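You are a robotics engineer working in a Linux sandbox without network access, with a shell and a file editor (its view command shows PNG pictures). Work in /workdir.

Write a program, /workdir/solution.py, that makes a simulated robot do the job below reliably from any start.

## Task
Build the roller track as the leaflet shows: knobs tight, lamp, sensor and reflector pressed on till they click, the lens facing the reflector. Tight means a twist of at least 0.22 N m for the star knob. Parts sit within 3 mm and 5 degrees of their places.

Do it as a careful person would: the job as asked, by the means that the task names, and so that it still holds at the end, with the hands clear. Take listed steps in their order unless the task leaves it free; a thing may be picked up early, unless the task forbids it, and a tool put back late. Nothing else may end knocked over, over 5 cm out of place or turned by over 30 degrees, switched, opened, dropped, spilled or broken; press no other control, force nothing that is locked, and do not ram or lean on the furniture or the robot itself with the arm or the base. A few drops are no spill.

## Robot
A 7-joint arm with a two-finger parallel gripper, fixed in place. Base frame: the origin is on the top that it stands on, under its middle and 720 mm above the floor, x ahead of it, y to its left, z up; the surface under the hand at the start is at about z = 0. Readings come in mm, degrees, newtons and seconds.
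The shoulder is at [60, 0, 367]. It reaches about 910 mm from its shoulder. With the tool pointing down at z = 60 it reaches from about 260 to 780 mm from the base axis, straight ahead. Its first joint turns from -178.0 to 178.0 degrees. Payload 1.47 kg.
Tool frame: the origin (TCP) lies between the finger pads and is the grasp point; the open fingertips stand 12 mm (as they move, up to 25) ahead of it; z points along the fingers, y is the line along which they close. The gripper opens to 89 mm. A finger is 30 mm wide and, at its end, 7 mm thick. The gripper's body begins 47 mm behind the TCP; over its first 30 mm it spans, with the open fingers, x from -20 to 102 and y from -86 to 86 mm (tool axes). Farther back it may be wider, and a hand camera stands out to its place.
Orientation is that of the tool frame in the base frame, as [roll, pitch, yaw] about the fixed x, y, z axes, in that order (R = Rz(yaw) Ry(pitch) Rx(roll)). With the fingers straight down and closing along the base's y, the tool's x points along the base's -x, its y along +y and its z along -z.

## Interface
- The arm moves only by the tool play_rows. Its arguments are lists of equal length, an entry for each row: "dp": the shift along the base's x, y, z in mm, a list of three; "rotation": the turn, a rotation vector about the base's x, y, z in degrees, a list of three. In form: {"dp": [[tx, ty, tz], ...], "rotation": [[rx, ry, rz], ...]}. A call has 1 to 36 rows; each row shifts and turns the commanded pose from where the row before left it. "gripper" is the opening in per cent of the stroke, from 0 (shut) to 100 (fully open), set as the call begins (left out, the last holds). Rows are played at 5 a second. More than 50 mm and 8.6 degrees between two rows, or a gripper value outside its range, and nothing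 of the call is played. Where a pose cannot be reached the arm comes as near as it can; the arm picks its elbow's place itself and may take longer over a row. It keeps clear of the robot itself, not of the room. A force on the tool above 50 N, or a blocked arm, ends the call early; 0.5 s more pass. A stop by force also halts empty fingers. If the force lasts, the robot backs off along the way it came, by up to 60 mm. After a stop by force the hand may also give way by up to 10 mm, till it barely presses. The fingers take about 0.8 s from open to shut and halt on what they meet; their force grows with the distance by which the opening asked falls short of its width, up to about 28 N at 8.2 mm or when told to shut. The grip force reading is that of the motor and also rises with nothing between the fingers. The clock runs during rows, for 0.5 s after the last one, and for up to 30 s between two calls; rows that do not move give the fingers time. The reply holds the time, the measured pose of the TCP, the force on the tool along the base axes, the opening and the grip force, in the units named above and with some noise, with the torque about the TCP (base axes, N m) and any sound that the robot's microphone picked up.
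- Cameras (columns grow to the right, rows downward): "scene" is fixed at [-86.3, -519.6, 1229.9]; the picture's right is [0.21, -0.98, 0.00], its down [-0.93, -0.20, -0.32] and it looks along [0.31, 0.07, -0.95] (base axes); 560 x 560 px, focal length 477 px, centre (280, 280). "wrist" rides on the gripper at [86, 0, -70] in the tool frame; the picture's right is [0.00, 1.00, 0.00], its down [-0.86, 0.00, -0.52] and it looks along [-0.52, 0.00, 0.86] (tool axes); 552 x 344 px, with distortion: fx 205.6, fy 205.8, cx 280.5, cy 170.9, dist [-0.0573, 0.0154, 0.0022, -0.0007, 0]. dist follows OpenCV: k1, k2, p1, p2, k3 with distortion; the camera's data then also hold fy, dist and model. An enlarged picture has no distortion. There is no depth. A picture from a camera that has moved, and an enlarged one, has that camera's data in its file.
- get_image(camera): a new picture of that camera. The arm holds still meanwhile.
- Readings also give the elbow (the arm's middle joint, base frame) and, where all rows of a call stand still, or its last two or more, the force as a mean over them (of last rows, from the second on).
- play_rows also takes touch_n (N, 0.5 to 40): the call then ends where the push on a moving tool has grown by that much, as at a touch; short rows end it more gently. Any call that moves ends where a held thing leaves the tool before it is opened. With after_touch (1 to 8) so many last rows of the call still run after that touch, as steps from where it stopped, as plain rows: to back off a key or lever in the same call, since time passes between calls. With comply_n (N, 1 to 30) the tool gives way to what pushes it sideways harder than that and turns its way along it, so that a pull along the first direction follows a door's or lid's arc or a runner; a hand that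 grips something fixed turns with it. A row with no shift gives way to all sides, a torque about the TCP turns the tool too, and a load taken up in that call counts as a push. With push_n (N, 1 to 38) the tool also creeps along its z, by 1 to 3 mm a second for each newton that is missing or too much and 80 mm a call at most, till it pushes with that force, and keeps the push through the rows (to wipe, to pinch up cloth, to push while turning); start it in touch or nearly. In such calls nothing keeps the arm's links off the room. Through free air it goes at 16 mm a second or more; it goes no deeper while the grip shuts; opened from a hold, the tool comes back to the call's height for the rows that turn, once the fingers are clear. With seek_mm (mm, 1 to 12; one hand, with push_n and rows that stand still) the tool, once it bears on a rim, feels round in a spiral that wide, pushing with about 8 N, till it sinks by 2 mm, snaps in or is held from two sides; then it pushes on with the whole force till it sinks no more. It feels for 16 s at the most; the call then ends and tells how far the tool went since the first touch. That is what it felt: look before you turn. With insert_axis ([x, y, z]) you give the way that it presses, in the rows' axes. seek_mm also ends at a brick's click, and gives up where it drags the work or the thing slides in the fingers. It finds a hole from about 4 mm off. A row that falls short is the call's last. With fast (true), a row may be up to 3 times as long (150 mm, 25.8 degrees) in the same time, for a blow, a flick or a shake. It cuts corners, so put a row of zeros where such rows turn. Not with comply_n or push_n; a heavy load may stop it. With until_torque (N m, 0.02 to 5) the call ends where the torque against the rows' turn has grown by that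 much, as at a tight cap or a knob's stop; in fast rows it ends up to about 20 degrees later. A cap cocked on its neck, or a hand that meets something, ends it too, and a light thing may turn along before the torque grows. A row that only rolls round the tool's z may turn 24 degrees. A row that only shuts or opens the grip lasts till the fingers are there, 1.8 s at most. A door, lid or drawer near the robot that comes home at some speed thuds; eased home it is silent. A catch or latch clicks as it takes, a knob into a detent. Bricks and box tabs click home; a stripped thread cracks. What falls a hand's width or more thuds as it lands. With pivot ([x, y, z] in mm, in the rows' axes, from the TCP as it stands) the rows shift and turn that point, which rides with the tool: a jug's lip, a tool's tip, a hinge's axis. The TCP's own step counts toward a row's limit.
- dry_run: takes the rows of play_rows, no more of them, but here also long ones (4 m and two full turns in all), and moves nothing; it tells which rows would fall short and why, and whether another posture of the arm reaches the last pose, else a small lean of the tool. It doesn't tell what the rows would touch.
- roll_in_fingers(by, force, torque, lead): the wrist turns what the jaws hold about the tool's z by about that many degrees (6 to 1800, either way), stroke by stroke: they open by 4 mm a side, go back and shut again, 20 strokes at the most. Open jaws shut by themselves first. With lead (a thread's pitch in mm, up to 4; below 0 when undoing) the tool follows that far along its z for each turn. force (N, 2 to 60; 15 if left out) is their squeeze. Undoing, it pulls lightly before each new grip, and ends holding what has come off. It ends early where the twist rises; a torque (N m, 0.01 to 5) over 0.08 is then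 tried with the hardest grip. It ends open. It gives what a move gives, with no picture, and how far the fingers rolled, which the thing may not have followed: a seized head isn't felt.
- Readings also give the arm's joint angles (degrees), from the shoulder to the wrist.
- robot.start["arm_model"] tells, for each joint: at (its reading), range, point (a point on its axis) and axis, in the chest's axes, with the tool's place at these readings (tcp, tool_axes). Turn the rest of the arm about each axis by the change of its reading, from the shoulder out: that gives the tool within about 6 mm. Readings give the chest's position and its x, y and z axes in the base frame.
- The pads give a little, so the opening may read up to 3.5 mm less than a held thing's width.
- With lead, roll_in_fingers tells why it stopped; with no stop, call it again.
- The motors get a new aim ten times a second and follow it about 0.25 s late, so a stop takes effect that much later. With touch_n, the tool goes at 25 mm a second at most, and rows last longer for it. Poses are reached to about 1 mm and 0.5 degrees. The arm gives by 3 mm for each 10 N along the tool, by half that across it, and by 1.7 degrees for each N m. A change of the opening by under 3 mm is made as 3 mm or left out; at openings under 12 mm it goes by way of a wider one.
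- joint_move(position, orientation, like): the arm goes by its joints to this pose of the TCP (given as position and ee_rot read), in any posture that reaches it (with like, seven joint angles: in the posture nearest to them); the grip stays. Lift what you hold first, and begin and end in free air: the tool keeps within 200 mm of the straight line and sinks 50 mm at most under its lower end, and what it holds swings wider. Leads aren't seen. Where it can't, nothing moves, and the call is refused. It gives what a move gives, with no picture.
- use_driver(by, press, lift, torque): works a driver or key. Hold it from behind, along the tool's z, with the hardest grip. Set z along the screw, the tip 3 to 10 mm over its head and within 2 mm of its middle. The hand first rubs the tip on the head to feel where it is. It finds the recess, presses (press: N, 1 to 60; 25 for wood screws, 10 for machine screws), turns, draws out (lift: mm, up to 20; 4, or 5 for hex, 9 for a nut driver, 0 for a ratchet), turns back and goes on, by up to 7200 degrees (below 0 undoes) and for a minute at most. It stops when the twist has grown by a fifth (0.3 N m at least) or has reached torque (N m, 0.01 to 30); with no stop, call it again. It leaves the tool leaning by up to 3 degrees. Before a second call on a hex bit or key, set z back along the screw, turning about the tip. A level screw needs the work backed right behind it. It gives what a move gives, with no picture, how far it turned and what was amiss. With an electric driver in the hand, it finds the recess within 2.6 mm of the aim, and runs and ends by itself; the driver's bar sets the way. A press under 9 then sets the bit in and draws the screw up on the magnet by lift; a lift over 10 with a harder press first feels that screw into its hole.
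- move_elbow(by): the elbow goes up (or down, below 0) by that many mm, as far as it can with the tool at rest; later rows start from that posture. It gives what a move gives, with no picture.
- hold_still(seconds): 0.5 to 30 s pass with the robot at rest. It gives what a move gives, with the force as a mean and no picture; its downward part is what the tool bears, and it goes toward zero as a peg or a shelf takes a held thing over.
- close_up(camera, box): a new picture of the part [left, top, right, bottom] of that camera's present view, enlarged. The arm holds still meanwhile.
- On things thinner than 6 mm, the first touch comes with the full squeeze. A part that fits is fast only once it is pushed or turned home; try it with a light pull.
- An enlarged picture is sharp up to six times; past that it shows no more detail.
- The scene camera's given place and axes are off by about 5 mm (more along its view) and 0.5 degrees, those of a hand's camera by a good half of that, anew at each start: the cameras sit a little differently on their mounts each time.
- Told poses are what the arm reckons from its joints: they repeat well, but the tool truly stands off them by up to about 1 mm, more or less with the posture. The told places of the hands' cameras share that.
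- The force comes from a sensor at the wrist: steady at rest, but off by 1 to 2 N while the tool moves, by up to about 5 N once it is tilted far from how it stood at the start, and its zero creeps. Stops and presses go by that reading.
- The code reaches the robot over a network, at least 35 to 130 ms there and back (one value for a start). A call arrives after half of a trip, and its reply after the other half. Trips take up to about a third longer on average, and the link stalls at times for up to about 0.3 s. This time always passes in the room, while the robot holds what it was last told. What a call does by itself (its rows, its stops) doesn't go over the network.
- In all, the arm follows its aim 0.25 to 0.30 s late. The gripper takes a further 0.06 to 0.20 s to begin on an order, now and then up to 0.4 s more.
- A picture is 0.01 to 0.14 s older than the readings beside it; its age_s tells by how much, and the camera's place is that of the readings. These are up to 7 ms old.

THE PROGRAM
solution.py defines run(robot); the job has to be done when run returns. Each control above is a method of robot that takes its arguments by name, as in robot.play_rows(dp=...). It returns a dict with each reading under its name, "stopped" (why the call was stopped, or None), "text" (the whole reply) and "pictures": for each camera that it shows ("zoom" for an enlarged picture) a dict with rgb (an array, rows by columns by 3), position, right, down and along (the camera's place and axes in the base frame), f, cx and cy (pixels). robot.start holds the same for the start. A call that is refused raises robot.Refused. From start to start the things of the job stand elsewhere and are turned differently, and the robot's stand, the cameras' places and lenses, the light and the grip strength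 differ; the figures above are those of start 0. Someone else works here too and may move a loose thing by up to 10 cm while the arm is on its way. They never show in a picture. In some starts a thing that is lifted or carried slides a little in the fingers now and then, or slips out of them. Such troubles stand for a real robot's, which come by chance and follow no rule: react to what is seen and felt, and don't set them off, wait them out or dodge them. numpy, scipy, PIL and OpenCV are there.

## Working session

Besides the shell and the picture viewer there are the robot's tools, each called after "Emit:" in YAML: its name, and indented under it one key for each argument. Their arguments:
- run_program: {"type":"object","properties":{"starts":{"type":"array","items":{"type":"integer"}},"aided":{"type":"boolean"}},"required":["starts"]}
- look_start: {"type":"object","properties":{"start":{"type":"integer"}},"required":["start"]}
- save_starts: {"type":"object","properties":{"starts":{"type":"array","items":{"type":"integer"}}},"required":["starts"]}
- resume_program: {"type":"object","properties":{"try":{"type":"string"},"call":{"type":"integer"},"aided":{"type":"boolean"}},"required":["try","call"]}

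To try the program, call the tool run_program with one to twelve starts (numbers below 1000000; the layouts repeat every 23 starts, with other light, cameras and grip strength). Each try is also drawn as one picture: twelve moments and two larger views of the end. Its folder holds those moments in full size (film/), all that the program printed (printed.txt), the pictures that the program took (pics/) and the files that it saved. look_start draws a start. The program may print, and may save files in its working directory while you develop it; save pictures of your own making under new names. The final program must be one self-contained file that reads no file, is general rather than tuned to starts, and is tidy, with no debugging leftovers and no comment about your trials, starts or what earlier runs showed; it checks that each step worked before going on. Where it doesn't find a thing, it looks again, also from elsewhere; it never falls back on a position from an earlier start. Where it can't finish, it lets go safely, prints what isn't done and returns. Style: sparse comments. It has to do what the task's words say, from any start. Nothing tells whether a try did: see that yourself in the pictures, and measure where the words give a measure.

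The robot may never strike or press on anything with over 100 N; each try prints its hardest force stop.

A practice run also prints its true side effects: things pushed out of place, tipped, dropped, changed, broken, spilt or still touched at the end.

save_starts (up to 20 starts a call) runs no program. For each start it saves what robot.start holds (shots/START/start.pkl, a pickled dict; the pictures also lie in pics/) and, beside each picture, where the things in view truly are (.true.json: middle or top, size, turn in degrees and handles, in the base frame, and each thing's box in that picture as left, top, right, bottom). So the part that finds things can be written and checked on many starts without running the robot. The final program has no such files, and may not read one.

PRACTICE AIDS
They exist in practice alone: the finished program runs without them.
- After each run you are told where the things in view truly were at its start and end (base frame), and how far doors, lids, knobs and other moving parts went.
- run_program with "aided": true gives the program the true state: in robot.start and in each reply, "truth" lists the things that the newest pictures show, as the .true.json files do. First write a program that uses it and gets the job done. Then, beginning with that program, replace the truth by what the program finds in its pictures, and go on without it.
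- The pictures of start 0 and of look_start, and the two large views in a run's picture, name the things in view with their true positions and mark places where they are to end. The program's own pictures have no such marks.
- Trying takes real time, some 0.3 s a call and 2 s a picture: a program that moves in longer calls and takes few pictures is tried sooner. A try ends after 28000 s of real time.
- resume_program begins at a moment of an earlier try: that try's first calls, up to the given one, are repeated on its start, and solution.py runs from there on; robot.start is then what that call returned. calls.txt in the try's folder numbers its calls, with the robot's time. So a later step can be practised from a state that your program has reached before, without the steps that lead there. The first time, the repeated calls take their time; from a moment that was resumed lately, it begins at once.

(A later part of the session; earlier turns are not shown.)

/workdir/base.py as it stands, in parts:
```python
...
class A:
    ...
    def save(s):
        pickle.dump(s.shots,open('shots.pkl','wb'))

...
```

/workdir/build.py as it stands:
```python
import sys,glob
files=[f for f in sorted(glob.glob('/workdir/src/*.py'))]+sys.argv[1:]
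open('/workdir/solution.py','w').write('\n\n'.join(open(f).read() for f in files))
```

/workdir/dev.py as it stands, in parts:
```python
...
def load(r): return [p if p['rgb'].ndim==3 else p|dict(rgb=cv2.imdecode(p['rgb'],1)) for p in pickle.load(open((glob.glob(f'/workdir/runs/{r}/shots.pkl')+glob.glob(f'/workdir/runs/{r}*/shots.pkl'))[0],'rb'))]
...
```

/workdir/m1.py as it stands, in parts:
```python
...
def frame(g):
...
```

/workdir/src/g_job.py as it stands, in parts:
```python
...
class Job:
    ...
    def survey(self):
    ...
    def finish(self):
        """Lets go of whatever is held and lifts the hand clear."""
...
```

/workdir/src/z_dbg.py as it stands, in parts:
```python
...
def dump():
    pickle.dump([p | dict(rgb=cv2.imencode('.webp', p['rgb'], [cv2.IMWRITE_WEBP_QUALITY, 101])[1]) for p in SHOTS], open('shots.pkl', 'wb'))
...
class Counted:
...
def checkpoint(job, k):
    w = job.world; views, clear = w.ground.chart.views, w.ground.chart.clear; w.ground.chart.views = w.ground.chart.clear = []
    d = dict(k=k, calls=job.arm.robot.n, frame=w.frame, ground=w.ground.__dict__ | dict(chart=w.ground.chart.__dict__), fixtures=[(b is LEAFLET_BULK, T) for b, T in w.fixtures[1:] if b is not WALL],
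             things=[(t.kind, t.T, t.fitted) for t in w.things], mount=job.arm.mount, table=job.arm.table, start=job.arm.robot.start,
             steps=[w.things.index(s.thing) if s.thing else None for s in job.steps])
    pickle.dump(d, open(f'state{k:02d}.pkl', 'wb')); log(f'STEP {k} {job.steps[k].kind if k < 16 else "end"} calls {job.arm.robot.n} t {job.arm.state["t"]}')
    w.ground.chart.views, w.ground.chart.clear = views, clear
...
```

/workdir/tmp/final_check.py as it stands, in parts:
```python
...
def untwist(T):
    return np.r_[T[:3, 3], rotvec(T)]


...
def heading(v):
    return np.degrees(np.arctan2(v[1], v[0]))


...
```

Emit:
run_program:
  starts: [107,103,94,92,93,95,96,108]

```text
start 107: the program ran to its end; ended at 1417 s after 721 calls; force stops 0; side effects: none; picture: runs/040_start107/film.png
truly, at the start (base frame, mm): steel roller middle [245.0, 95.0, 21.0], turned -90.0 degrees; steel roller middle [545.0, 209.0, 15.0], turned 67.0 degrees; steel roller middle [245.0, -29.0, 21.0], turned -90.0 degrees; steel roller middle [270.0, -216.0, 15.0], turned -19.0 degrees; steel roller middle [401.0, 33.0, 21.0], turned -90.0 degrees; brake roller middle [206.0, -86.0, 15.0], turned 102.0 degrees; guide rail middle [438.0, -222.0, 11.0], turned -90.0 degrees; guide rail middle [456.0, -576.0, 11.0], turned -89.0 degrees; end stop middle [85.0, -265.0, 23.0], turned 84.0 degrees; star knob middle [321.0, -531.0, 18.0], turned -174.0 degrees; star knob middle [533.0, -527.0, 18.0], turned 77.0 degrees; star knob middle [334.0, -613.0, 18.0], turned -96.0 degrees; star knob middle [55.0, -551.0, 18.0], turned -90.0 degrees; light sensor middle [323.0, -744.0, 25.0], turned -118.0 degrees; reflector middle [101.0,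 -608.0, 27.0], turned 75.0 degrees; signal lamp middle [149.0, -728.0, 26.0], turned 54.0 degrees
truly, at the end (base frame, mm): steel roller middle [283.0, -367.0, 44.0], turned -90.0 degrees; steel roller middle [284.0, -265.0, 44.0], turned 90.0 degrees; steel roller middle [283.0, -315.0, 44.0], turned -90.0 degrees; steel roller middle [284.0, -160.0, 44.0], turned 90.0 degrees; steel roller middle [283.0, -213.0, 44.0], turned -90.0 degrees; brake roller middle [283.0, -419.0, 44.0], turned 90.0 degrees; guide rail middle [203.0, -290.0, 63.0], turned 90.0 degrees; guide rail middle [364.0, -290.0, 63.0], turned -90.0 degrees; end stop middle [283.0, -490.0, 75.0], turned 90.0 degrees; star knob middle [369.0, -200.0, 73.0], turned -15.0 degrees; star knob middle [369.0, -380.0, 73.0], turned 104.0 degrees; star knob middle [197.0, -200.0, 73.0], turned -74.0 degrees; star knob middle [197.0, -380.0, 73.0], turned -94.0 degrees; light sensor middle [198.0, -458.0, 77.0], turned -89.0 degrees; reflector middle [369.0, -458.0, 79.0], turned -90.0 degrees; signal lamp middle [369.0, -120.0, 78.0], turned 177.0 degrees
Looking again, because the steel roller slipped out.
Looking again, because the brake roller slipped out.
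Looking again, because the signal lamp won't go on.

start 103: the program ran to its end; ended at 1371 s after 680 calls; force stops 0; side effects: none; picture: runs/040_start103/film.png
truly, at the start (base frame, mm): steel roller middle [245.0, 95.0, 21.0], turned -90.0 degrees; steel roller middle [245.0, 33.0, 21.0], turned -90.0 degrees; steel roller middle [278.0, -273.0, 15.0], turned -157.0 degrees; steel roller middle [401.0, 95.0, 21.0], turned -90.0 degrees; steel roller middle [401.0, 33.0, 21.0], turned -90.0 degrees; brake roller middle [343.0, -76.0, 18.0], turned 103.0 degrees; guide rail middle [427.0, -260.0, 11.0], turned -91.0 degrees; guide rail middle [451.0, -688.0, 11.0], turned 150.0 degrees; end stop middle [74.0, -348.0, 23.0], turned 165.0 degrees; star knob middle [151.0, -610.0, 18.0], turned 74.0 degrees; star knob middle [134.0, -520.0, 18.0], turned 164.0 degrees; star knob middle [268.0, -664.0, 18.0], turned -163.0 degrees; star knob middle [78.0, -474.0, 18.0], turned -179.0 degrees; light sensor middle [144.0, -357.0, 25.0], turned -179.0 degrees; reflector middle [97.0, -747.0, 27.0], turned -167.0 degrees; signal lamp middle [183.0, -721.0, 26.0], turned 125.0 degrees
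truly, at the end (base frame, mm): steel roller middle [284.0, -369.0, 44.0], turned -90.0 degrees; steel roller middle [284.0, -263.0, 44.0], turned -90.0 degrees; steel roller middle [284.0, -161.0, 44.0], turned -90.0 degrees; steel roller middle [283.0, -212.0, 44.0], turned -90.0 degrees; steel roller middle [283.0, -316.0, 44.0], turned -90.0 degrees; brake roller middle [283.0, -420.0, 44.0], turned -90.0 degrees; guide rail middle [364.0, -290.0, 63.0], turned -90.0 degrees; guide rail middle [204.0, -290.0, 63.0], turned 90.0 degrees; end stop middle [283.0, -490.0, 75.0], turned -90.0 degrees; star knob middle [197.0, -380.0, 73.0], turned 85.0 degrees; star knob middle [369.0, -380.0, 73.0], turned 160.0 degrees; star knob middle [197.0, -200.0, 73.0], turned -21.0 degrees; star knob middle [369.0, -200.0, 73.0], turned -2.0 degrees; light sensor middle [198.0, -458.0, 77.0], turned -89.0 degrees; reflector middle [369.0, -458.0, 79.0], turned -90.0 degrees; signal lamp middle [369.0, -120.0, 78.0], turned 170.0 degrees
Looking again, because the arm finds no way.

start 94: the program ran to its end; ended at 1566 s after 867 calls; force stops 0; side effects: none; picture: runs/040_start94/film.png
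truly, at the start (base frame, mm): steel roller middle [272.0, -78.0, 15.0], turned -87.0 degrees; steel roller middle [245.0, 33.0, 21.0], turned -90.0 degrees; steel roller middle [102.0, -248.0, 15.0], turned 179.0 degrees; steel roller middle [472.0, 168.0, 15.0], turned 70.0 degrees; steel roller middle [401.0, 33.0, 21.0], turned -90.0 degrees; brake roller middle [401.0, -29.0, 21.0], turned -90.0 degrees; guide rail middle [429.0, -247.0, 11.0], turned -101.0 degrees; guide rail middle [430.0, -579.0, 11.0], turned 93.0 degrees; end stop middle [278.0, -276.0, 23.0], turned 174.0 degrees; star knob middle [267.0, -786.0, 18.0], turned -71.0 degrees; star knob middle [268.0, -391.0, 18.0], turned 137.0 degrees; star knob middle [320.0, -554.0, 18.0], turned -137.0 degrees; star knob middle [76.0, -571.0, 18.0], turned -134.0 degrees; light sensor middle [566.0, -528.0, 25.0], turned 0.0 degrees; reflector middle [163.0, -557.0, 27.0], turned 2.0 degrees; signal lamp middle [204.0, -640.0, 26.0], turned 17.0 degrees
truly, at the end (base frame, mm): steel roller middle [283.0, -369.0, 44.0], turned -90.0 degrees; steel roller middle [282.0, -265.0, 44.0], turned -90.0 degrees; steel roller middle [284.0, -160.0, 44.0], turned -90.0 degrees; steel roller middle [284.0, -211.0, 44.0], turned 90.0 degrees; steel roller middle [283.0, -317.0, 44.0], turned -90.0 degrees; brake roller middle [284.0, -419.0, 44.0], turned -90.0 degrees; guide rail middle [202.0, -291.0, 63.0], turned 90.0 degrees; guide rail middle [362.0, -291.0, 63.0], turned -90.0 degrees; end stop middle [284.0, -491.0, 75.0], turned 90.0 degrees; star knob middle [197.0, -380.0, 73.0], turned 31.0 degrees; star knob middle [197.0, -200.0, 73.0], turned -139.0 degrees; star knob middle [369.0, -200.0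, 73.0], turned 63.0 degrees; star knob middle [369.0, -380.0, 73.0], turned -135.0 degrees; light sensor middle [198.0, -458.0, 77.0], turned -90.0 degrees; reflector middle [369.0, -458.0, 79.0], turned -90.0 degrees; signal lamp middle [369.0, -120.0, 78.0], turned 76.0 degrees
Looking again, because the fingers missed the star knob.

start 92: the program ran to its end; ended at 1598 s after 773 calls; force stops 0; side effects: none; picture: runs/040_start92/film.png
truly, at the start (base frame, mm): steel roller middle [63.0, -297.0, 15.0], turned 29.0 degrees; steel roller middle [195.0, -17.0, 21.0], turned -90.0 degrees; steel roller middle [195.0, -79.0, 21.0], turned -90.0 degrees; steel roller middle [428.0, 110.0, 15.0], turned 74.0 degrees; steel roller middle [351.0, -17.0, 21.0], turned -90.0 degrees; brake roller middle [351.0, -79.0, 21.0], turned -90.0 degrees; guide rail middle [356.0, -370.0, 11.0], turned -90.0 degrees; guide rail middle [422.0, -752.0, 11.0], turned -142.0 degrees; end stop middle [171.0, -669.0, 23.0], turned -72.0 degrees; star knob middle [233.0, -309.0, 18.0], turned -79.0 degrees; star knob middle [-42.0, -552.0, 18.0], turned 148.0 degrees; star knob middle [66.0, -405.0, 18.0], turned -145.0 degrees; star knob middle [77.0, -483.0, 18.0], turned 144.0 degrees; light sensor middle [232.0, -375.0, 25.0], turned -17.0 degrees; reflector middle [579.0, -489.0, 27.0], turned 94.0 degrees; signal lamp middle [244.0, -781.0, 26.0], turned -93.0 degrees
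truly, at the end (base frame, mm): steel roller middle [233.0, -210.0, 44.0], turned 90.0 degrees; steel roller middle [234.0, -419.0, 44.0], turned -90.0 degrees; steel roller middle [234.0, -366.0, 44.0], turned -90.0 degrees; steel roller middle [233.0, -315.0, 44.0], turned 90.0 degrees; steel roller middle [234.0, -263.0, 44.0], turned -90.0 degrees; brake roller middle [233.0, -469.0, 44.0], turned -90.0 degrees; guide rail middle [154.0, -340.0, 63.0], turned 90.0 degrees; guide rail middle [314.0, -341.0, 63.0], turned -90.0 degrees; end stop middle [234.0, -540.0, 75.0], turned -90.0 degrees; star knob middle [147.0, -250.0, 73.0], turned 91.0 degrees; star knob middle [147.0, -430.0, 73.0], turned 127.0 degrees; star knob middle [319.0, -250.0, 73.0], turned -15.0 degrees; star knob middle [319.0, -430.0, 73.0], turned 148.0 degrees; light sensor middle [148.0, -508.0, 77.0], turned -90.0 degrees; reflector middle [319.0, -508.0, 79.0], turned -90.0 degrees; signal lamp middle [319.0, -170.0, 78.0], turned -18.0 degrees
Looking again, because the fingers missed the star knob.
Looking again, because the star knob slipped out.
Looking again, because the end stop slipped out.

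start 93: the program ran to its end; ended at 1469 s after 707 calls; force stops 0; side effects: none; picture: runs/040_start93/film.png
truly, at the start (base frame, mm): steel roller middle [245.0, 95.0, 21.0], turned -90.0 degrees; steel roller middle [245.0, 33.0, 21.0], turned -90.0 degrees; steel roller middle [245.0, -29.0, 21.0], turned -90.0 degrees; steel roller middle [552.0, 85.0, 15.0], turned -59.0 degrees; steel roller middle [386.0, 31.0, 21.0], turned 171.0 degrees; brake roller middle [297.0, -320.0, 15.0], turned 15.0 degrees; guide rail middle [422.0, -253.0, 11.0], turned -94.0 degrees; guide rail middle [466.0, -578.0, 11.0], turned -18.0 degrees; end stop middle [398.0, -744.0, 23.0], turned 178.0 degrees; star knob middle [428.0, -454.0, 18.0], turned 48.0 degrees; star knob middle [260.0, -648.0, 18.0], turned -145.0 degrees; star knob middle [236.0, -717.0, 18.0], turned 39.0 degrees; star knob middle [81.0, -757.0, 18.0], turned -48.0 degrees; light sensor middle [160.0, -450.0, 25.0], turned -138.0 degrees; reflector middle [257.0, -446.0, 27.0], turned 55.0 degrees; signal lamp middle [151.0, -600.0, 26.0], turned 85.0 degrees
truly, at the end (base frame, mm): steel roller middle [284.0, -316.0, 44.0], turned -90.0 degrees; steel roller middle [284.0, -265.0, 44.0], turned -90.0 degrees; steel roller middle [284.0, -213.0, 44.0], turned -90.0 degrees; steel roller middle [283.0, -160.0, 44.0], turned -90.0 degrees; steel roller middle [283.0, -367.0, 44.0], turned 90.0 degrees; brake roller middle [283.0, -419.0, 44.0], turned 90.0 degrees; guide rail middle [204.0, -289.0, 63.0], turned 90.0 degrees; guide rail middle [363.0, -290.0, 63.0], turned -90.0 degrees; end stop middle [283.0, -490.0, 75.0], turned -90.0 degrees; star knob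 middle [369.0, -200.0, 73.0], turned 120.0 degrees; star knob middle [369.0, -380.0, 73.0], turned -138.0 degrees; star knob middle [197.0, -200.0, 73.0], turned -4.0 degrees; star knob middle [197.0, -380.0, 73.0], turned 10.0 degrees; light sensor middle [198.0, -458.0, 77.0], turned -90.0 degrees; reflector middle [369.0, -458.0, 79.0], turned -90.0 degrees; signal lamp middle [369.0, -120.0, 78.0], turned 145.0 degrees

start 95: the program ran to its end; ended at 2965 s after 1542 calls; force stops 0; side effects: pm hopper was pushed out of place; picture: runs/040_start95/film.png
truly, at the start (base frame, mm): steel roller middle [245.0, 195.0, 21.0], turned -90.0 degrees; steel roller middle [245.0, 133.0, 21.0], turned -90.0 degrees; steel roller middle [245.0, 71.0, 21.0], turned -90.0 degrees; steel roller middle [562.0, 176.0, 15.0], turned 97.0 degrees; steel roller middle [401.0, 133.0, 21.0], turned -90.0 degrees; brake roller middle [401.0, 71.0, 21.0], turned -90.0 degrees; guide rail middle [434.0, -146.0, 11.0], turned 86.0 degrees; guide rail middle [452.0, -465.0, 11.0], turned -90.0 degrees; end stop middle [364.0, -418.0, 23.0], turned -91.0 degrees; star knob middle [360.0, -535.0, 18.0], turned 27.0 degrees; star knob middle [306.0, -330.0, 18.0], turned 165.0 degrees; star knob middle [98.0, -275.0, 18.0], turned -34.0 degrees; star knob middle [130.0, -444.0, 18.0], turned -159.0 degrees; light sensor middle [227.0, -522.0, 25.0], turned 68.0 degrees; reflector middle [134.0, -675.0, 27.0], turned -22.0 degrees; signal lamp middle [550.0, -613.0, 26.0], turned -151.0 degrees
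truly, at the end (base frame, mm): steel roller middle [284.0, -216.0, 44.0], turned -90.0 degrees; steel roller middle [282.0, -164.0, 44.0], turned -90.0 degrees; steel roller middle [284.0, -112.0, 44.0], turned 90.0 degrees; steel roller middle [282.0, -60.0, 44.0], turned -89.0 degrees; steel roller middle [285.0, -268.0, 44.0], turned -89.0 degrees; brake roller middle [285.0, -321.0, 44.0], turned -90.0 degrees; guide rail middle [363.0, -189.0, 63.0], turned -89.0 degrees; guide rail middle [203.0, -191.0, 63.0], turned 91.0 degrees; end stop middle [284.0, -390.0, 75.0], turned -89.0 degrees; star knob middle [197.0, -100.0, 73.0], turned 76.0 degrees; star knob middle [197.0, -280.0, 73.0], turned -90.0 degrees; star knob middle [369.0, -100.0, 73.0], turned -103.0 degrees; star knob middle [369.0, -280.0, 73.0], turned 0.0 degrees; light sensor middle [227.0, -522.0, 25.0], turned 68.0 degrees; reflector middle [369.0, -358.0, 79.0], turned -89.0 degrees; signal lamp middle [550.0, -613.0, 26.0], turned -151.0 degrees
Looking again, because the steel roller can't be fitted in this grip.
Looking again, because the steel roller slipped out.
Looking again, because the fingers met something.
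Looking again, because the fingers met something.
Looking again, because the guide rail won't go on.
Looking again, because the star knob slipped out.
Looking again, because the end stop won't go on.
Looking again, because the end stop slipped out.
Looking again, because the reflector doesn't sit in its place.
Looking again, because the reflector doesn't click on.
Looking again, because a part is caught.
Looking again, because the reflector isn't where it was.
Looking again, because the reflector isn't in sight.
Looking again, because the reflector isn't in sight.
Looking again, because the reflector doesn't click on.
Looking again, because a part is caught.
Stopped, because a part is caught. Not done: reflector, light sensor, signal lamp.

start 96: the program ran to its end; ended at 1808 s after 880 calls; force stops 1, the hardest at 50 N; side effects: none; picture: runs/040_start96/film.png
truly, at the start (base frame, mm): steel roller middle [245.0, 95.0, 21.0], turned -90.0 degrees; steel roller middle [58.0, -196.0, 15.0], turned -55.0 degrees; steel roller middle [324.0, -83.0, 15.0], turned 90.0 degrees; steel roller middle [420.0, 142.0, 20.0], turned 4.0 degrees; steel roller middle [401.0, 33.0, 21.0], turned -90.0 degrees; brake roller middle [287.0, -222.0, 15.0], turned -25.0 degrees; guide rail middle [428.0, -272.0, 11.0], turned -96.0 degrees; guide rail middle [431.0, -637.0, 11.0], turned -169.0 degrees; end stop middle [86.0, -664.0, 23.0], turned 82.0 degrees; star knob middle [106.0, -332.0, 18.0], turned 27.0 degrees; star knob middle [93.0, -475.0, 18.0], turned 107.0 degrees; star knob middle [312.0, -453.0, 18.0], turned -113.0 degrees; star knob middle [314.0, -354.0, 18.0], turned -129.0 degrees; light sensor middle [231.0, -725.0,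 25.0], turned -108.0 degrees; reflector middle [232.0, -588.0, 27.0], turned -170.0 degrees; signal lamp middle [360.0, -766.0, 26.0], turned 22.0 degrees
truly, at the end (base frame, mm): steel roller middle [283.0, -264.0, 44.0], turned -90.0 degrees; steel roller middle [284.0, -161.0, 44.0], turned 90.0 degrees; steel roller middle [283.0, -368.0, 44.0], turned 90.0 degrees; steel roller middle [283.0, -315.0, 44.0], turned -90.0 degrees; steel roller middle [284.0, -211.0, 44.0], turned -90.0 degrees; brake roller middle [283.0, -420.0, 44.0], turned 90.0 degrees; guide rail middle [203.0, -290.0, 63.0], turned 89.0 degrees; guide rail middle [362.0, -291.0, 63.0], turned -90.0 degrees; end stop middle [283.0, -491.0, 75.0], turned 89.0 degrees; star knob middle [369.0, -200.0, 73.0], turned -178.0 degrees; star knob middle [197.0, -200.0, 73.0], turned 102.0 degrees; star knob middle [369.0, -380.0, 73.0], turned -18.0 degrees; star knob middle [197.0, -380.0, 73.0], turned 146.0 degrees; light sensor middle [198.0, -458.0, 77.0], turned -90.0 degrees; reflector middle [369.0, -458.0, 79.0], turned -90.0 degrees; signal lamp middle [369.0, -120.0, 78.0], turned 95.0 degrees
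Looking again, because the fingers missed the star knob.
Looking again, because the steel roller slipped out.
Looking again, because the signal lamp won't go on.

start 108: the program ran to its end; ended at 1363 s after 728 calls; force stops 0; side effects: none; picture: runs/040_start108/film.png
truly, at the start (base frame, mm): steel roller middle [245.0, 395.0, 21.0], turned -90.0 degrees; steel roller middle [245.0, 333.0, 21.0], turned -90.0 degrees; steel roller middle [248.0, 218.0, 15.0], turned -94.0 degrees; steel roller middle [505.0, 440.0, 15.0], turned 81.0 degrees; steel roller middle [311.0, 87.0, 15.0], turned 168.0 degrees; brake roller middle [401.0, 271.0, 21.0], turned -90.0 degrees; guide rail middle [437.0, 58.0, 11.0], turned -86.0 degrees; guide rail middle [540.0, -281.0, 11.0], turned -156.0 degrees; end stop middle [326.0, -475.0, 23.0], turned 98.0 degrees; star knob middle [361.0, -398.0, 18.0], turned 165.0 degrees; star knob middle [422.0, -138.0, 18.0], turned -146.0 degrees; star knob middle [291.0, -276.0, 18.0], turned -51.0 degrees; star knob middle [501.0, -150.0, 18.0], turned 165.0 degrees; light sensor middle [270.0, -391.0, 25.0], turned 87.0 degrees; reflector middle [211.0, -321.0, 27.0], turned -94.0 degrees; signal lamp middle [354.0, -332.0, 26.0], turned -99.0 degrees
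truly, at the end (base frame, mm): steel roller middle [283.0, -17.0, 44.0], turned -90.0 degrees; steel roller middle [283.0, 36.0, 44.0], turned -90.0 degrees; steel roller middle [283.0, -68.0, 44.0], turned 90.0 degrees; steel roller middle [284.0, 89.0, 44.0], turned 90.0 degrees; steel roller middle [284.0, 140.0, 44.0], turned 90.0 degrees; brake roller middle [284.0, -121.0, 44.0], turned -90.0 degrees; guide rail middle [363.0, 11.0, 63.0], turned -90.0 degrees; guide rail middle [203.0, 11.0, 63.0], turned 90.0 degrees; end stop middle [283.0, -191.0, 75.0], turned 90.0 degrees; star knob middle [197.0, -80.0, 73.0], turned 164.0 degrees; star knob middle [369.0, 100.0, 73.0], turned -6.0 degrees; star knob middle [197.0, 100.0, 73.0], turned -3.0 degrees; star knob middle [369.0, -80.0, 73.0], turned 10.0 degrees; light sensor middle [198.0, -158.0, 77.0], turned -90.0 degrees; reflector middle [369.0, -158.0, 79.0], turned -90.0 degrees; signal lamp middle [369.0, 180.0, 78.0], turned -10.0 degrees
```

View /workdir/runs/040_start95/film.png

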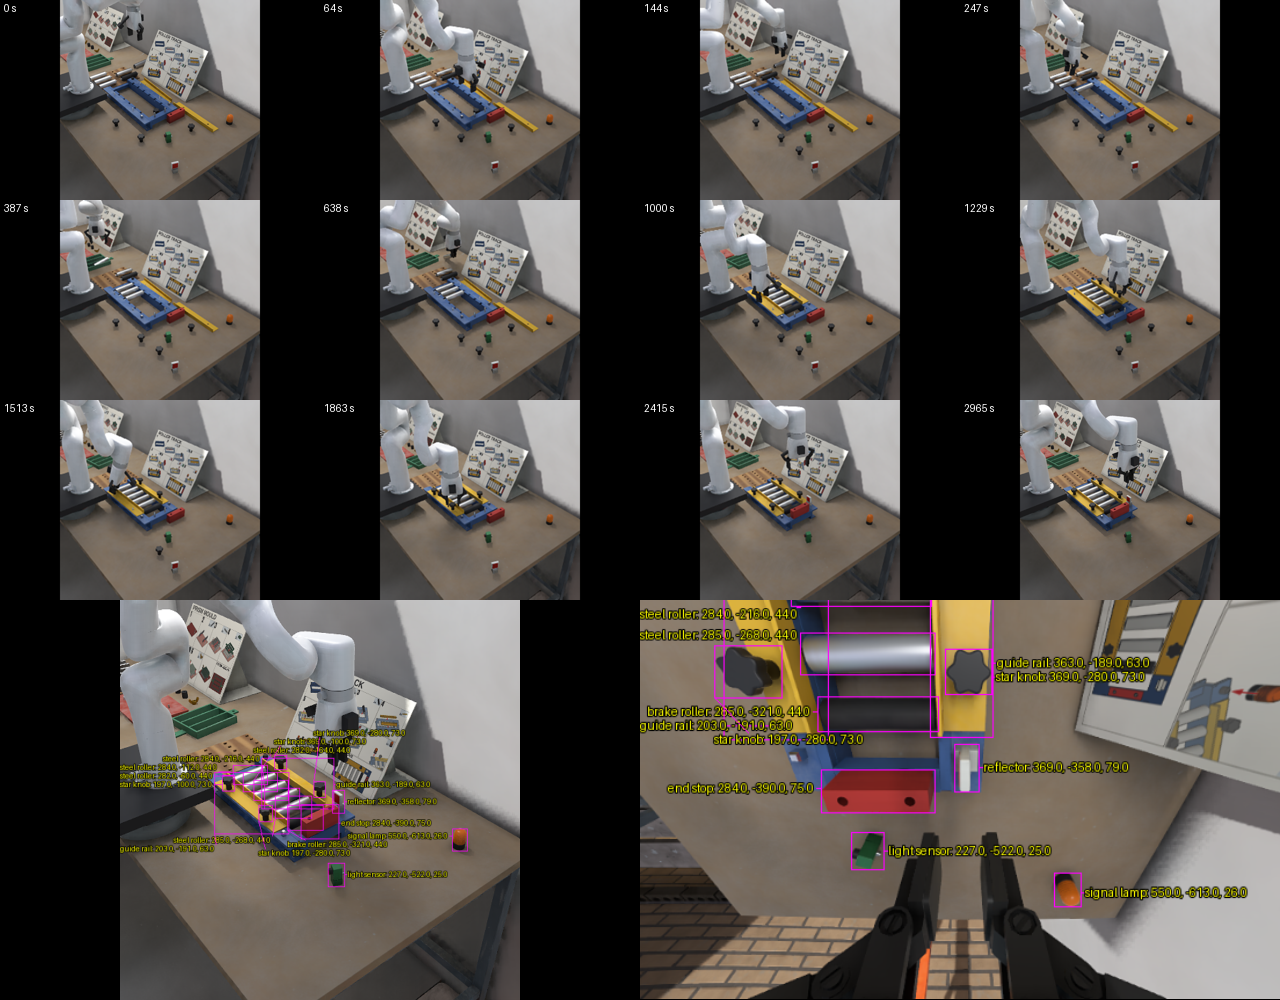

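```bash
cd /workdir && cat > pm.py <<'E'
import glob,json,os,sys
from PIL import Image, ImageDraw
run,a,b=sys.argv[1],int(sys.argv[2]),int(sys.argv[3]); cols=int(sys.argv[4]) if len(sys.argv)>4 else 6
step=int(sys.argv[5]) if len(sys.argv)>5 else 1
fs=sorted(glob.glob(f'runs/{run}/pics/*_zoom.png'),key=lambda f:int(os.path.basename(f).split('_')[0]))
num=lambda f:int(os.path.basename(f).split('_')[0])
sel=[f for f in fs if a<=num(f)<=b][::step]
W=1680//cols;H=int(W*0.63)
im=Image.new('RGB',(W*cols,H*((len(sel)+cols-1)//cols)))
for i,f in enumerate(sel):
    p=Image.open(f).convert('RGB').resize((W,H)); j=json.load(open(f[:-4]+'.json'))
    ImageDraw.Draw(p).text((3,3),f"{num(f)} {[round(x) for x in j['position']]}",fill=(0,255,0))
    im.paste(p,((i%cols)*W,(i//cols)*H))
im.save('tmp/a.png'); print(len(sel),im.size,len(fs),num(fs[-1]))
E
python3 pm.py 040_start95 55 290 7
```

```text
50 (1680, 1208) 306 1603
```

View /workdir/tmp/a.png

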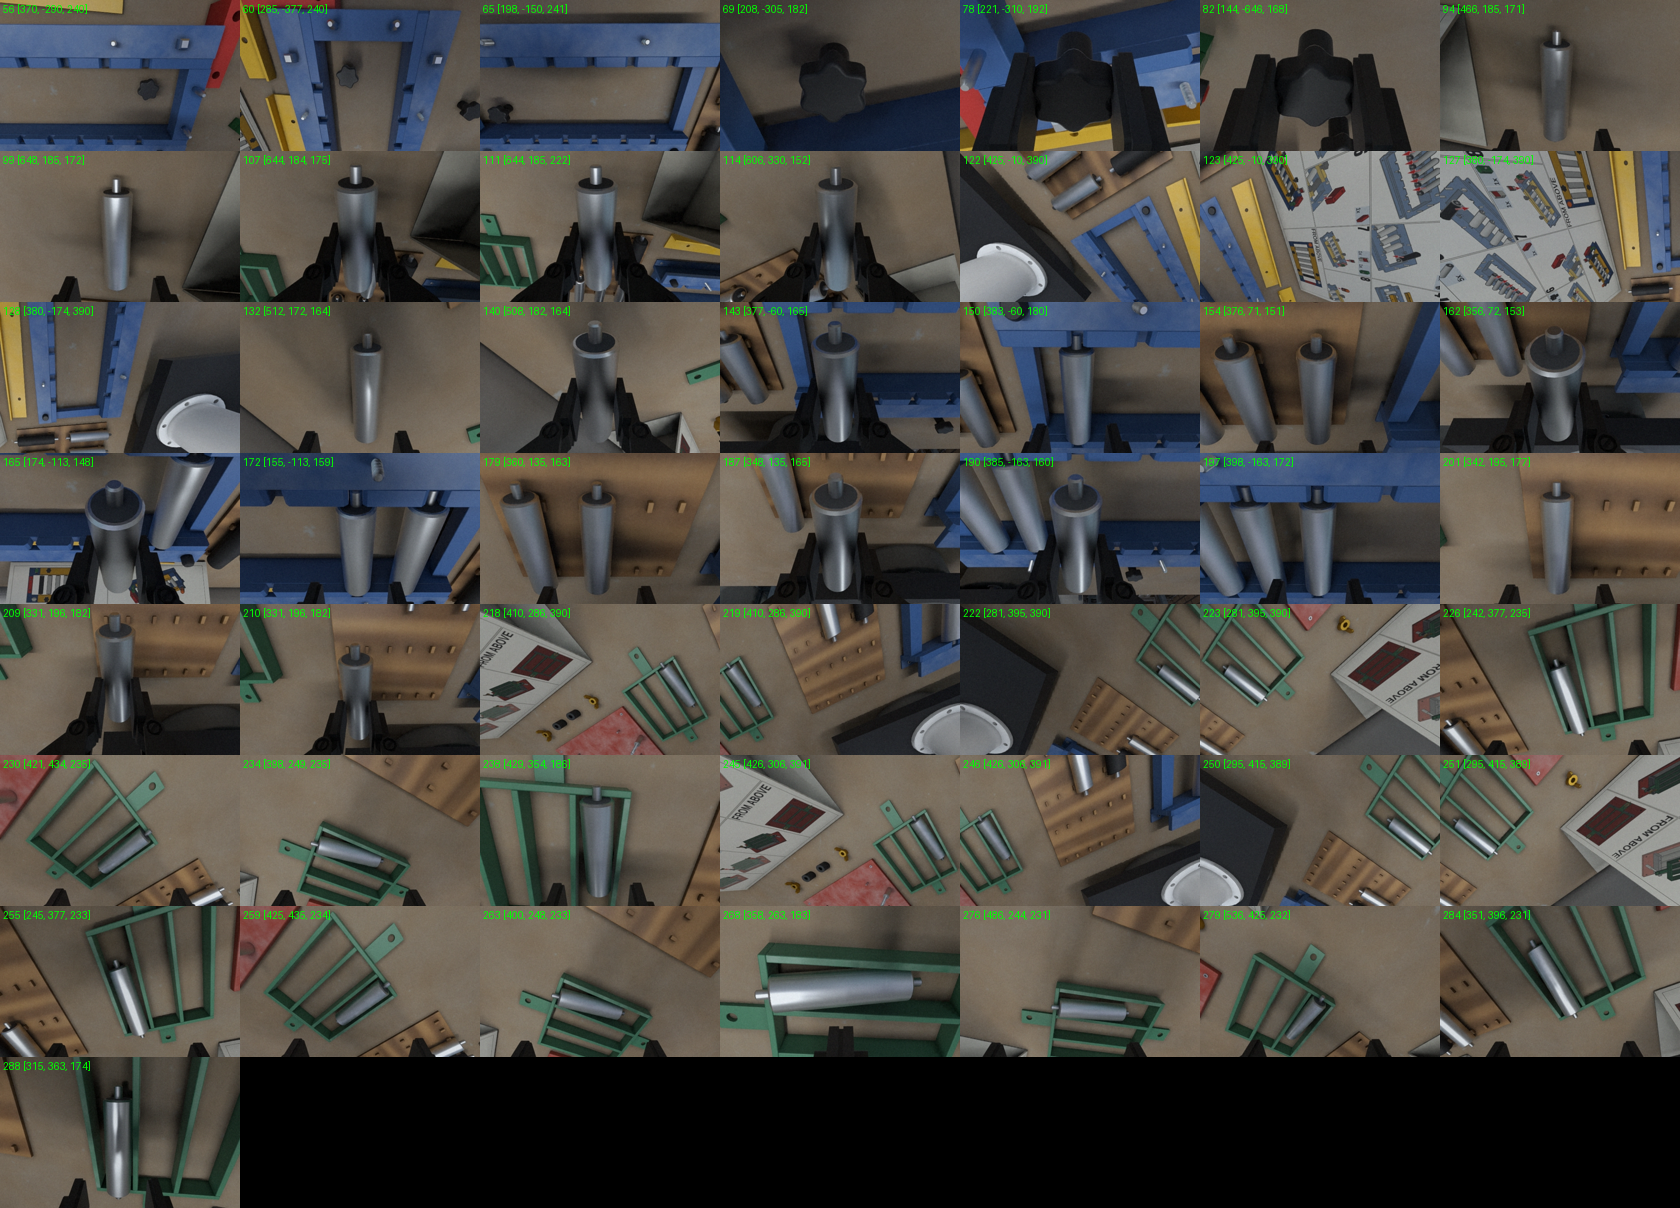

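```bash
cd /workdir && python3 pm.py 040_start95 1180 1603 7 && grep -h -B3 "^  pull" runs/02[5-9]*/log.txt runs/03[0-2]*/log.txt | sed -E 's/ q\[[^]]*\]//' | cut -c1-170 | head -40; sed -n '/^def calibrate/,/^def [a-z_]*(/p' src/c_view.py src/d_find.py; sed -n '/^def find_frame/,/^def find_fixtures/p' src/d_find.py; sed -n '/^def nearest_views/,/^def [a-z_]*(/p' src/c_view.py src/d_find.py
cat > exp10.py <<'E'
def run(robot):
    job = Job(Counted(robot)); JOB.append(job)
    job.survey(); checkpoint(job, 0); dump()
    print('frame', job.world.frame[:3, 3].round(2), round(heading(job.world.frame[:3, 0]), 2), 'mount', untwist(job.arm.mount).round(2))
    job.finish()
E
python3 build.py exp10.py
```

```text
128 (1680, 2869) 306 1603
    . 2054.1 play_ [0.0 0.0 4.0] {} p[385.4 -135.6 98.8] r[179.8 4.9 -44.8] F[2.1 -4.0 22.2] T[0.03 0.33 0.07] w30.4/27.9  
    . 2055.4 play_ [0.0 0.0 5.0] {'touch_n': 3} p[385.4 -135.7 98.8] r[179.8 4.9 -44.9] F[0.8 -0.6 0.2] T[0.05 0.12 0.01] w30.4/27.8 stopped in row 4: the force on the to
    . 2056.4 hold_  {'seconds': 0.5} p[385.3 -135.7 98.8] r[179.8 4.9 -44.9] F[0.83 -0.68 0.26] T[0.06 0.11 0.0] w30.4/28.1  
  pull [ 0.83 -0.68  0.26] stopped in row 4: the force on the tool changed by as much as was asked; the commanded pose now lies on the row's line, as far along as the too
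--
    . 2179.9 play_ [0.0 0.0 4.0] {} p[372.0 -115.4 102.1] r[-179.5 -0.3 90.0] F[-2.9 6.0 21.7] T[0.09 0.37 -0.09] w30.8/28.1  
    . 2181.5 play_ [0.0 0.0 5.0] {'touch_n': 3} p[370.0 -116.9 101.8] r[-179.8 -0.3 90.0] F[0.6 -0.7 -0.3] T[0.1 0.1 0.0] w30.4/27.9  
    . 2182.6 hold_  {'seconds': 0.5} p[370.1 -116.8 101.8] r[-179.8 -0.4 90.0] F[0.81 -0.57 -0.33] T[0.07 0.12 0.0] w30.4/27.8  
  pull [ 0.81 -0.57 -0.33] None
--
    . 2116.5 play_ [0.0 0.0 4.0] {} p[418.4 106.0 97.6] r[-179.5 -17.6 14.8] F[-7.6 -2.1 29.0] T[-0.19 0.0 -0.01] w30.2/27.8  
    . 2118.2 play_ [0.0 0.0 5.0] {'touch_n': 3} p[417.9 105.7 97.2] r[-179.6 -17.3 14.8] F[-4.3 -1.5 16.8] T[-0.2 -0.05 -0.02] w30.2/27.9  
    . 2119.3 hold_  {'seconds': 0.5} p[417.9 105.6 97.2] r[-179.6 -17.3 14.8] F[-4.26 -1.59 16.88] T[-0.21 0.0 0.0] w30.2/27.9  
  pull [-4.26 -1.59 16.88] None
--
    . 1328.7 play_ [0.0 0.0 4.0] {} p[381.4 -122.7 98.6] r[179.5 -6.3 -14.6] F[3.3 1.7 23.2] T[-0.04 -0.15 -0.02] w30.4/27.8  
    . 1330.0 play_ [0.0 0.0 5.0] {'touch_n': 3} p[381.0 -122.6 98.7] r[179.6 -6.2 -14.6] F[-1.0 0.4 1.6] T[-0.05 -0.06 0.0] w30.4/28.0 stopped in row 4: the force on the 
    . 1331.0 hold_  {'seconds': 0.5} p[381.2 -122.7 98.7] r[179.6 -6.2 -14.6] F[-0.92 0.32 0.96] T[-0.03 -0.1 0.0] w30.4/27.5  
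  pull [-0.92  0.32  0.96] stopped in row 4: the force on the tool changed by as much as was asked; the commanded pose now lies on the row's line, as far along as the too
--
    . 1462.3 play_ [0.0 0.0 4.0] {} p[363.6 -22.8 96.5] r[180.0 19.6 -149.8] F[-0.3 -0.6 -0.2] T[0.1 -0.01 0.01] w29.5/27.8  
    . 1463.9 play_ [0.0 0.0 5.0] {'touch_n': 3} p[363.9 -23.0 101.9] r[180.0 19.6 -149.8] F[-0.1 -0.5 -0.2] T[0.09 0.02 0.0] w29.5/28.0  
    . 1465.0 hold_  {'seconds': 0.5} p[363.9 -23.0 101.9] r[-179.9 19.6 -149.8] F[-0.21 -0.47 -0.13] T[0.09 0.04 0.02] w29.5/27.8  
  pull [-0.21 -0.47 -0.13] None
def calibrate(views, frame, reach, pick=None, blockers=()):
    def pose_of(x):
        views[0].mount[:] = twist(x[3:])
        return frame @ flat(x[0], x[1], 0, x[2])

    def edges_of(now, within):
        return [Edges(v, FRAME, now, within, blockers, 10, pick) for v in views]

    x, quality, _ = refine(edges_of, pose_of, np.r_[0, 0, 0, untwist(views[0].mount)], [9, 9, 2, 2, 2, 3, 0.3, 0.3, 0.3], reach)
    log("   calibrate", np.round(x, 2), round(quality, 2))
    return pose_of(x), quality


def find_fixtures(ground, frame):
def find_frame(views, centre):
    """The frame's pose, or None. Also corrects the hand camera's place, which all the views share."""
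    chart = Chart(views, centre, 550, 5)
    inner = [(-200, 200, 62, 100), (-200, 200, -100, -62)]
    outer = [(-150, 150, -25, 25), (-200, 200, 125, 150), (-200, 200, -150, -125), (220, 245, -100, 100), (-245, -220, -100, 100)]
    for _, T in chart.peaks("blue", TOP - 4, inner, outer, range(0, 180, 3), 1):
        views = nearest_views(views, FRAME, T, [], 10)
        T = calibrate(views, T @ pose((-12, 0, 0)), 26, lambda points, tone, contour: contour & (np.abs(points[:, 0]) < 160))[0]
        guesses = [T @ flat(12 + slide, 0, 0, yaw) @ pose((-12, 0, 0)) for yaw in (0, 180) for slide in range(-30, 31, 10)]
        fits = [fit(views, FRAME, guess, [10, 4, 0, 0, 0, 1], 12) for guess in guesses]
        log("   frames", [(round(heading(T[:3, 0])), round(float(q * agreement(views, FRAME, T)), 2)) for T, q, _ in fits])
        T = max(fits, key=lambda row: row[1] * agreement(views, FRAME, row[0]))[0]
        T, quality = calibrate(views, calibrate(views, T, 10)[0], 3)
        if quality > 0.5:
            return T
    return None


def calibrate(views, frame, reach, pick=None, blockers=()):
    def pose_of(x):
        views[0].mount[:] = twist(x[3:])
        return frame @ flat(x[0], x[1], 0, x[2])

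    def edges_of(now, within):
        return [Edges(v, FRAME, now, within, blockers, 10, pick) for v in views]

    x, quality, _ = refine(edges_of, pose_of, np.r_[0, 0, 0, untwist(views[0].mount)], [9, 9, 2, 2, 2, 3, 0.3, 0.3, 0.3], reach)
    log("   calibrate", np.round(x, 2), round(quality, 2))
    return pose_of(x), quality


def find_fixtures(ground, frame):
def nearest_views(views, shape, T, blockers, count=4):
    """The views that show the most of a shape."""
    shares = [shown(view, shape, T, blockers) for view in views]
    worth = [share ** 2 * view.f / norm(view.eye - put(T, shape.centre)) * (share > 0.25) for view, share in zip(views, shares)]
    return [views[k] for k in np.argsort(worth)[::-1][:count] if worth[k] > 0]


def match(views, kind, guesses, blockers, reach=12):
```

View /workdir/tmp/a.png

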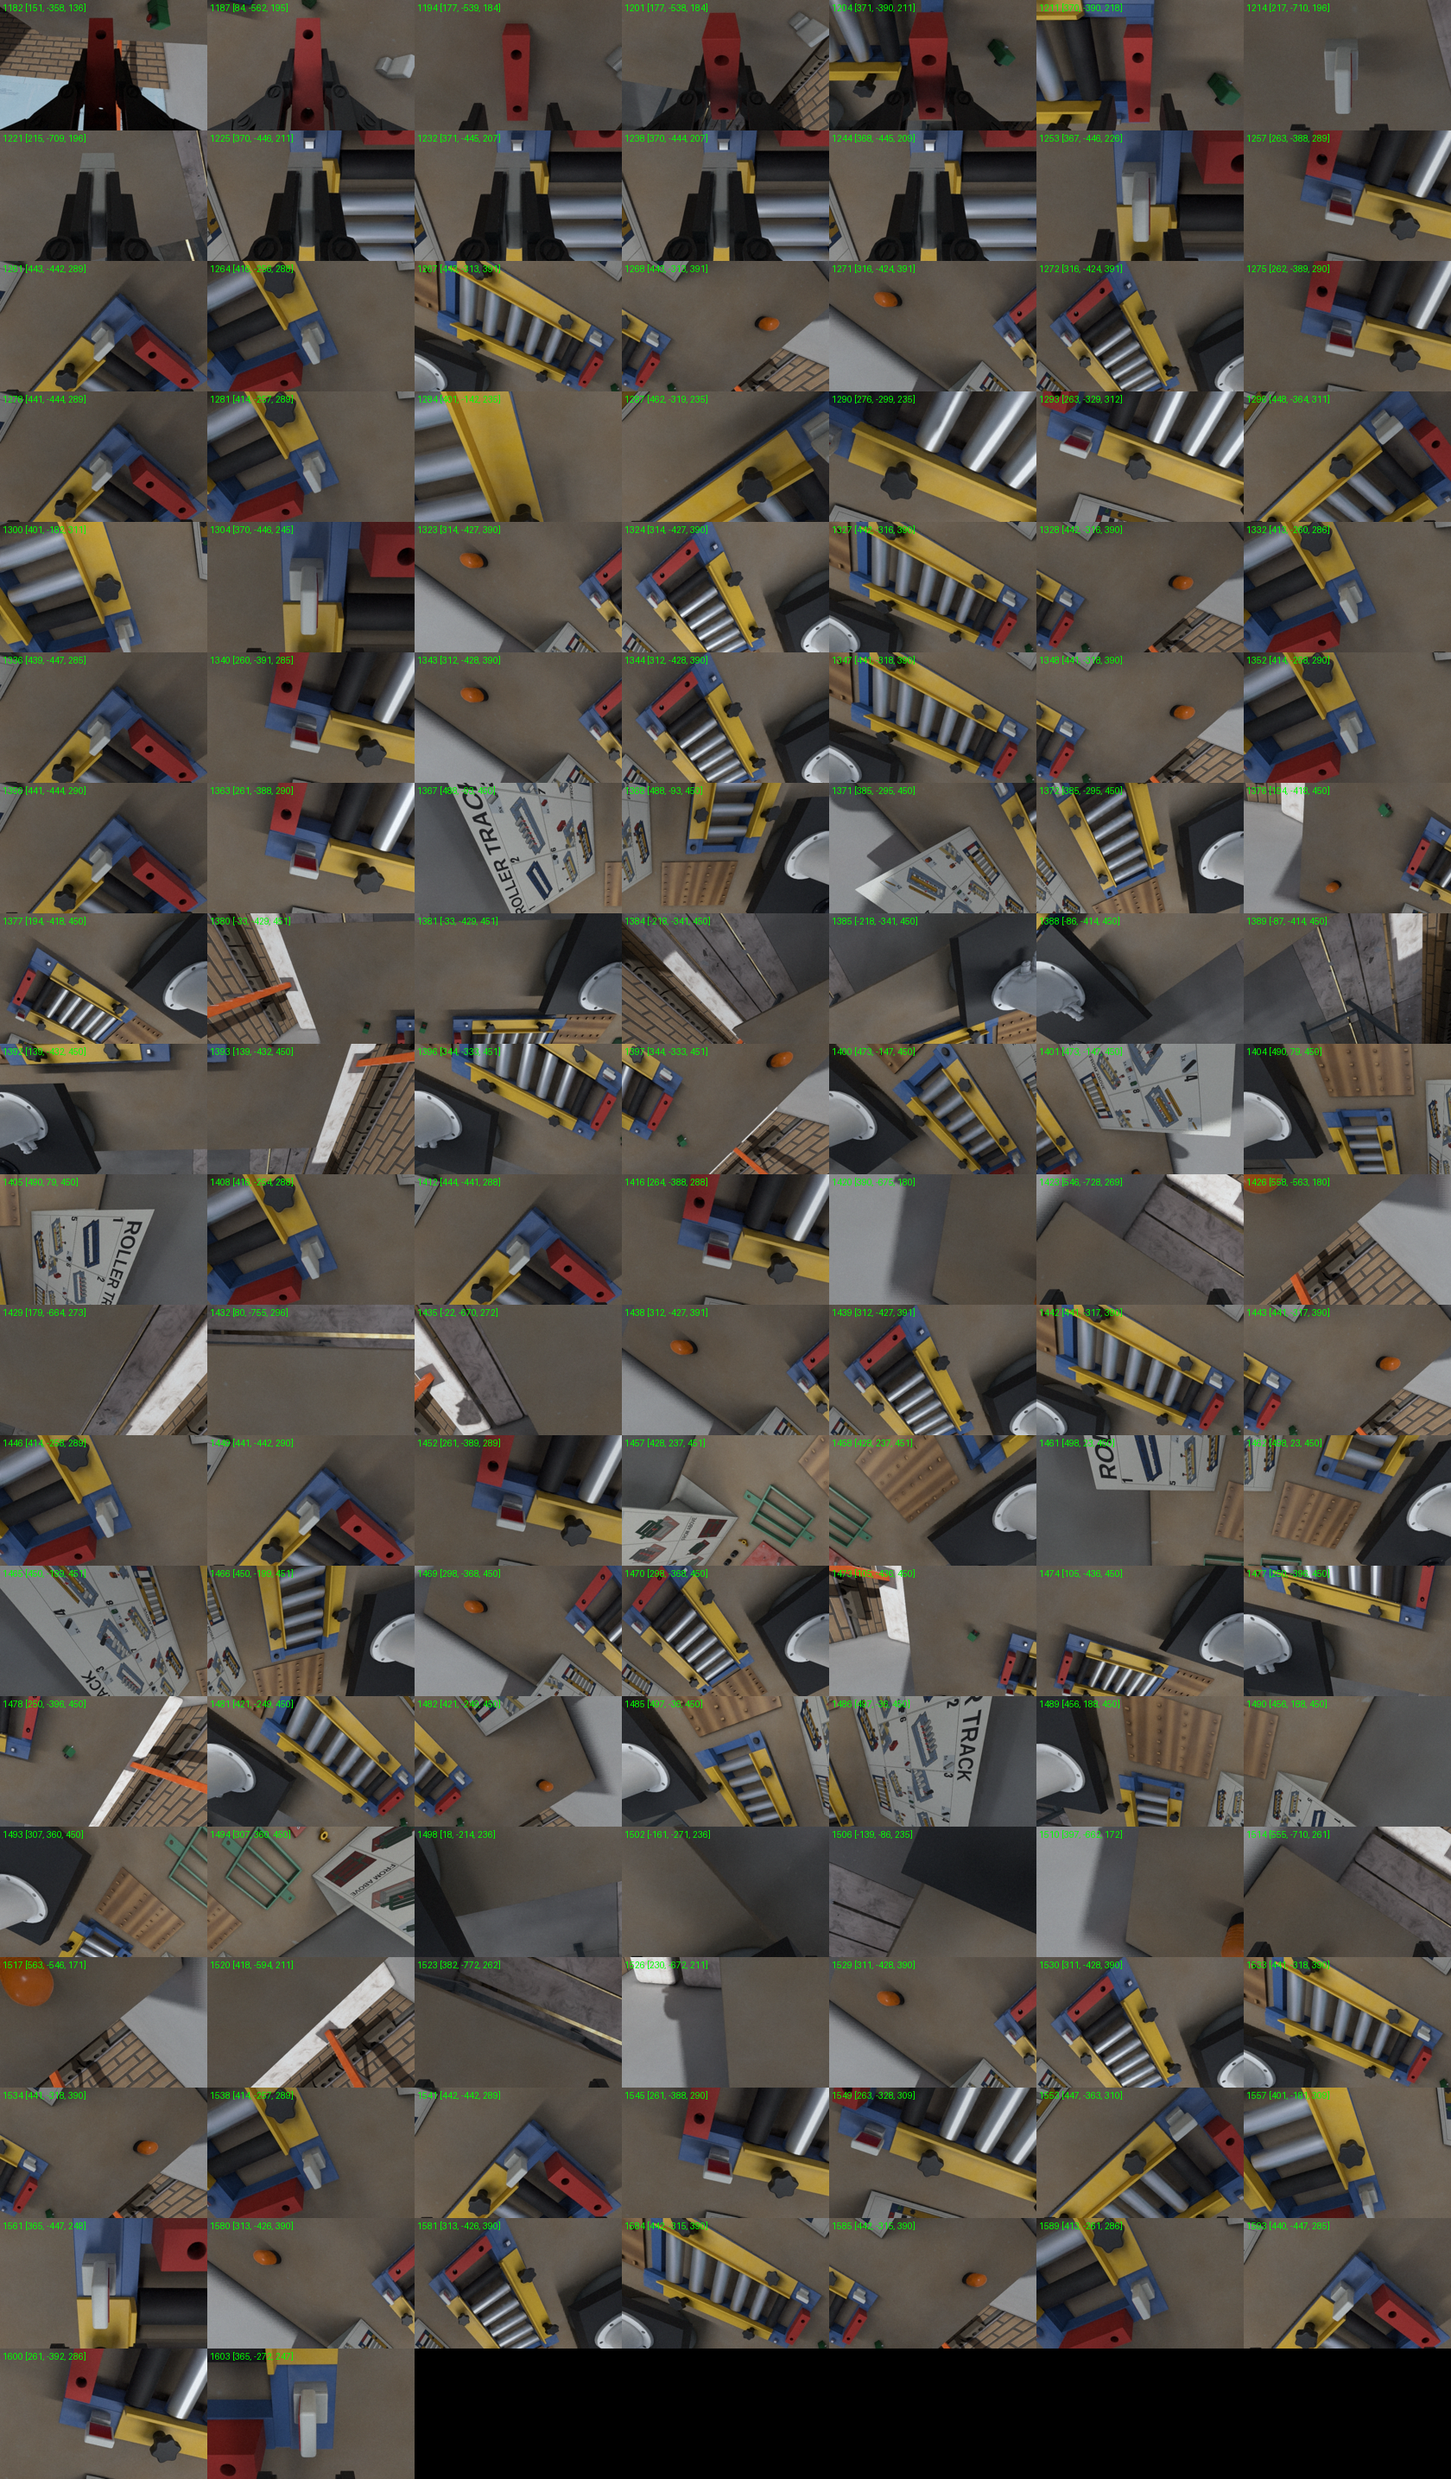

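Emit:
run_program:
  starts: [95]
  aided: true

```text
start 95: the program ran to its end; ended at 79 s after 56 calls; force stops 0; side effects: none; picture: runs/041_start95/film.png
truly, at the start (base frame, mm): steel roller middle [245.0, 195.0, 21.0], turned -90.0 degrees; steel roller middle [245.0, 133.0, 21.0], turned -90.0 degrees; steel roller middle [245.0, 71.0, 21.0], turned -90.0 degrees; steel roller middle [562.0, 176.0, 15.0], turned 97.0 degrees; steel roller middle [401.0, 133.0, 21.0], turned -90.0 degrees; brake roller middle [401.0, 71.0, 21.0], turned -90.0 degrees; guide rail middle [434.0, -146.0, 11.0], turned 86.0 degrees; guide rail middle [452.0, -465.0, 11.0], turned -90.0 degrees; end stop middle [364.0, -418.0, 23.0], turned -91.0 degrees; star knob middle [360.0, -535.0, 18.0], turned 27.0 degrees; star knob middle [306.0, -330.0, 18.0], turned 165.0 degrees; star knob middle [98.0, -275.0, 18.0], turned -34.0 degrees; star knob middle [130.0, -444.0, 18.0], turned -159.0 degrees; light sensor middle [227.0, -522.0, 25.0], turned 68.0 degrees; reflector middle [134.0, -675.0, 27.0], turned -22.0 degrees; signal lamp middle [550.0, -613.0, 26.0], turned -151.0 degrees
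truly, at the end (base frame, mm): steel roller middle [245.0, 195.0, 21.0], turned -90.0 degrees; steel roller middle [245.0, 133.0, 21.0], turned -90.0 degrees; steel roller middle [245.0, 71.0, 21.0], turned -90.0 degrees; steel roller middle [562.0, 176.0, 15.0], turned 97.0 degrees; steel roller middle [401.0, 133.0, 21.0], turned -90.0 degrees; brake roller middle [401.0, 71.0, 21.0], turned -90.0 degrees; guide rail middle [434.0, -146.0, 11.0], turned 86.0 degrees; guide rail middle [452.0, -465.0, 11.0], turned -90.0 degrees; end stop middle [364.0, -418.0, 23.0], turned -91.0 degrees; star knob middle [360.0, -535.0, 18.0], turned 27.0 degrees; star knob middle [306.0, -330.0, 18.0], turned 165.0 degrees; star knob middle [98.0, -275.0, 18.0], turned -34.0 degrees; star knob middle [130.0, -444.0, 18.0], turned -159.0 degrees; light sensor middle [227.0, -522.0, 25.0], turned 68.0 degrees; reflector middle [134.0, -675.0, 27.0], turned -22.0 degrees; signal lamp middle [550.0, -613.0, 26.0], turned -151.0 degrees
frame [ 283.27 -190.04    0.  ] -89.59 mount [ 0.57 -5.18  1.57 -0.12  0.23 -0.28]
```

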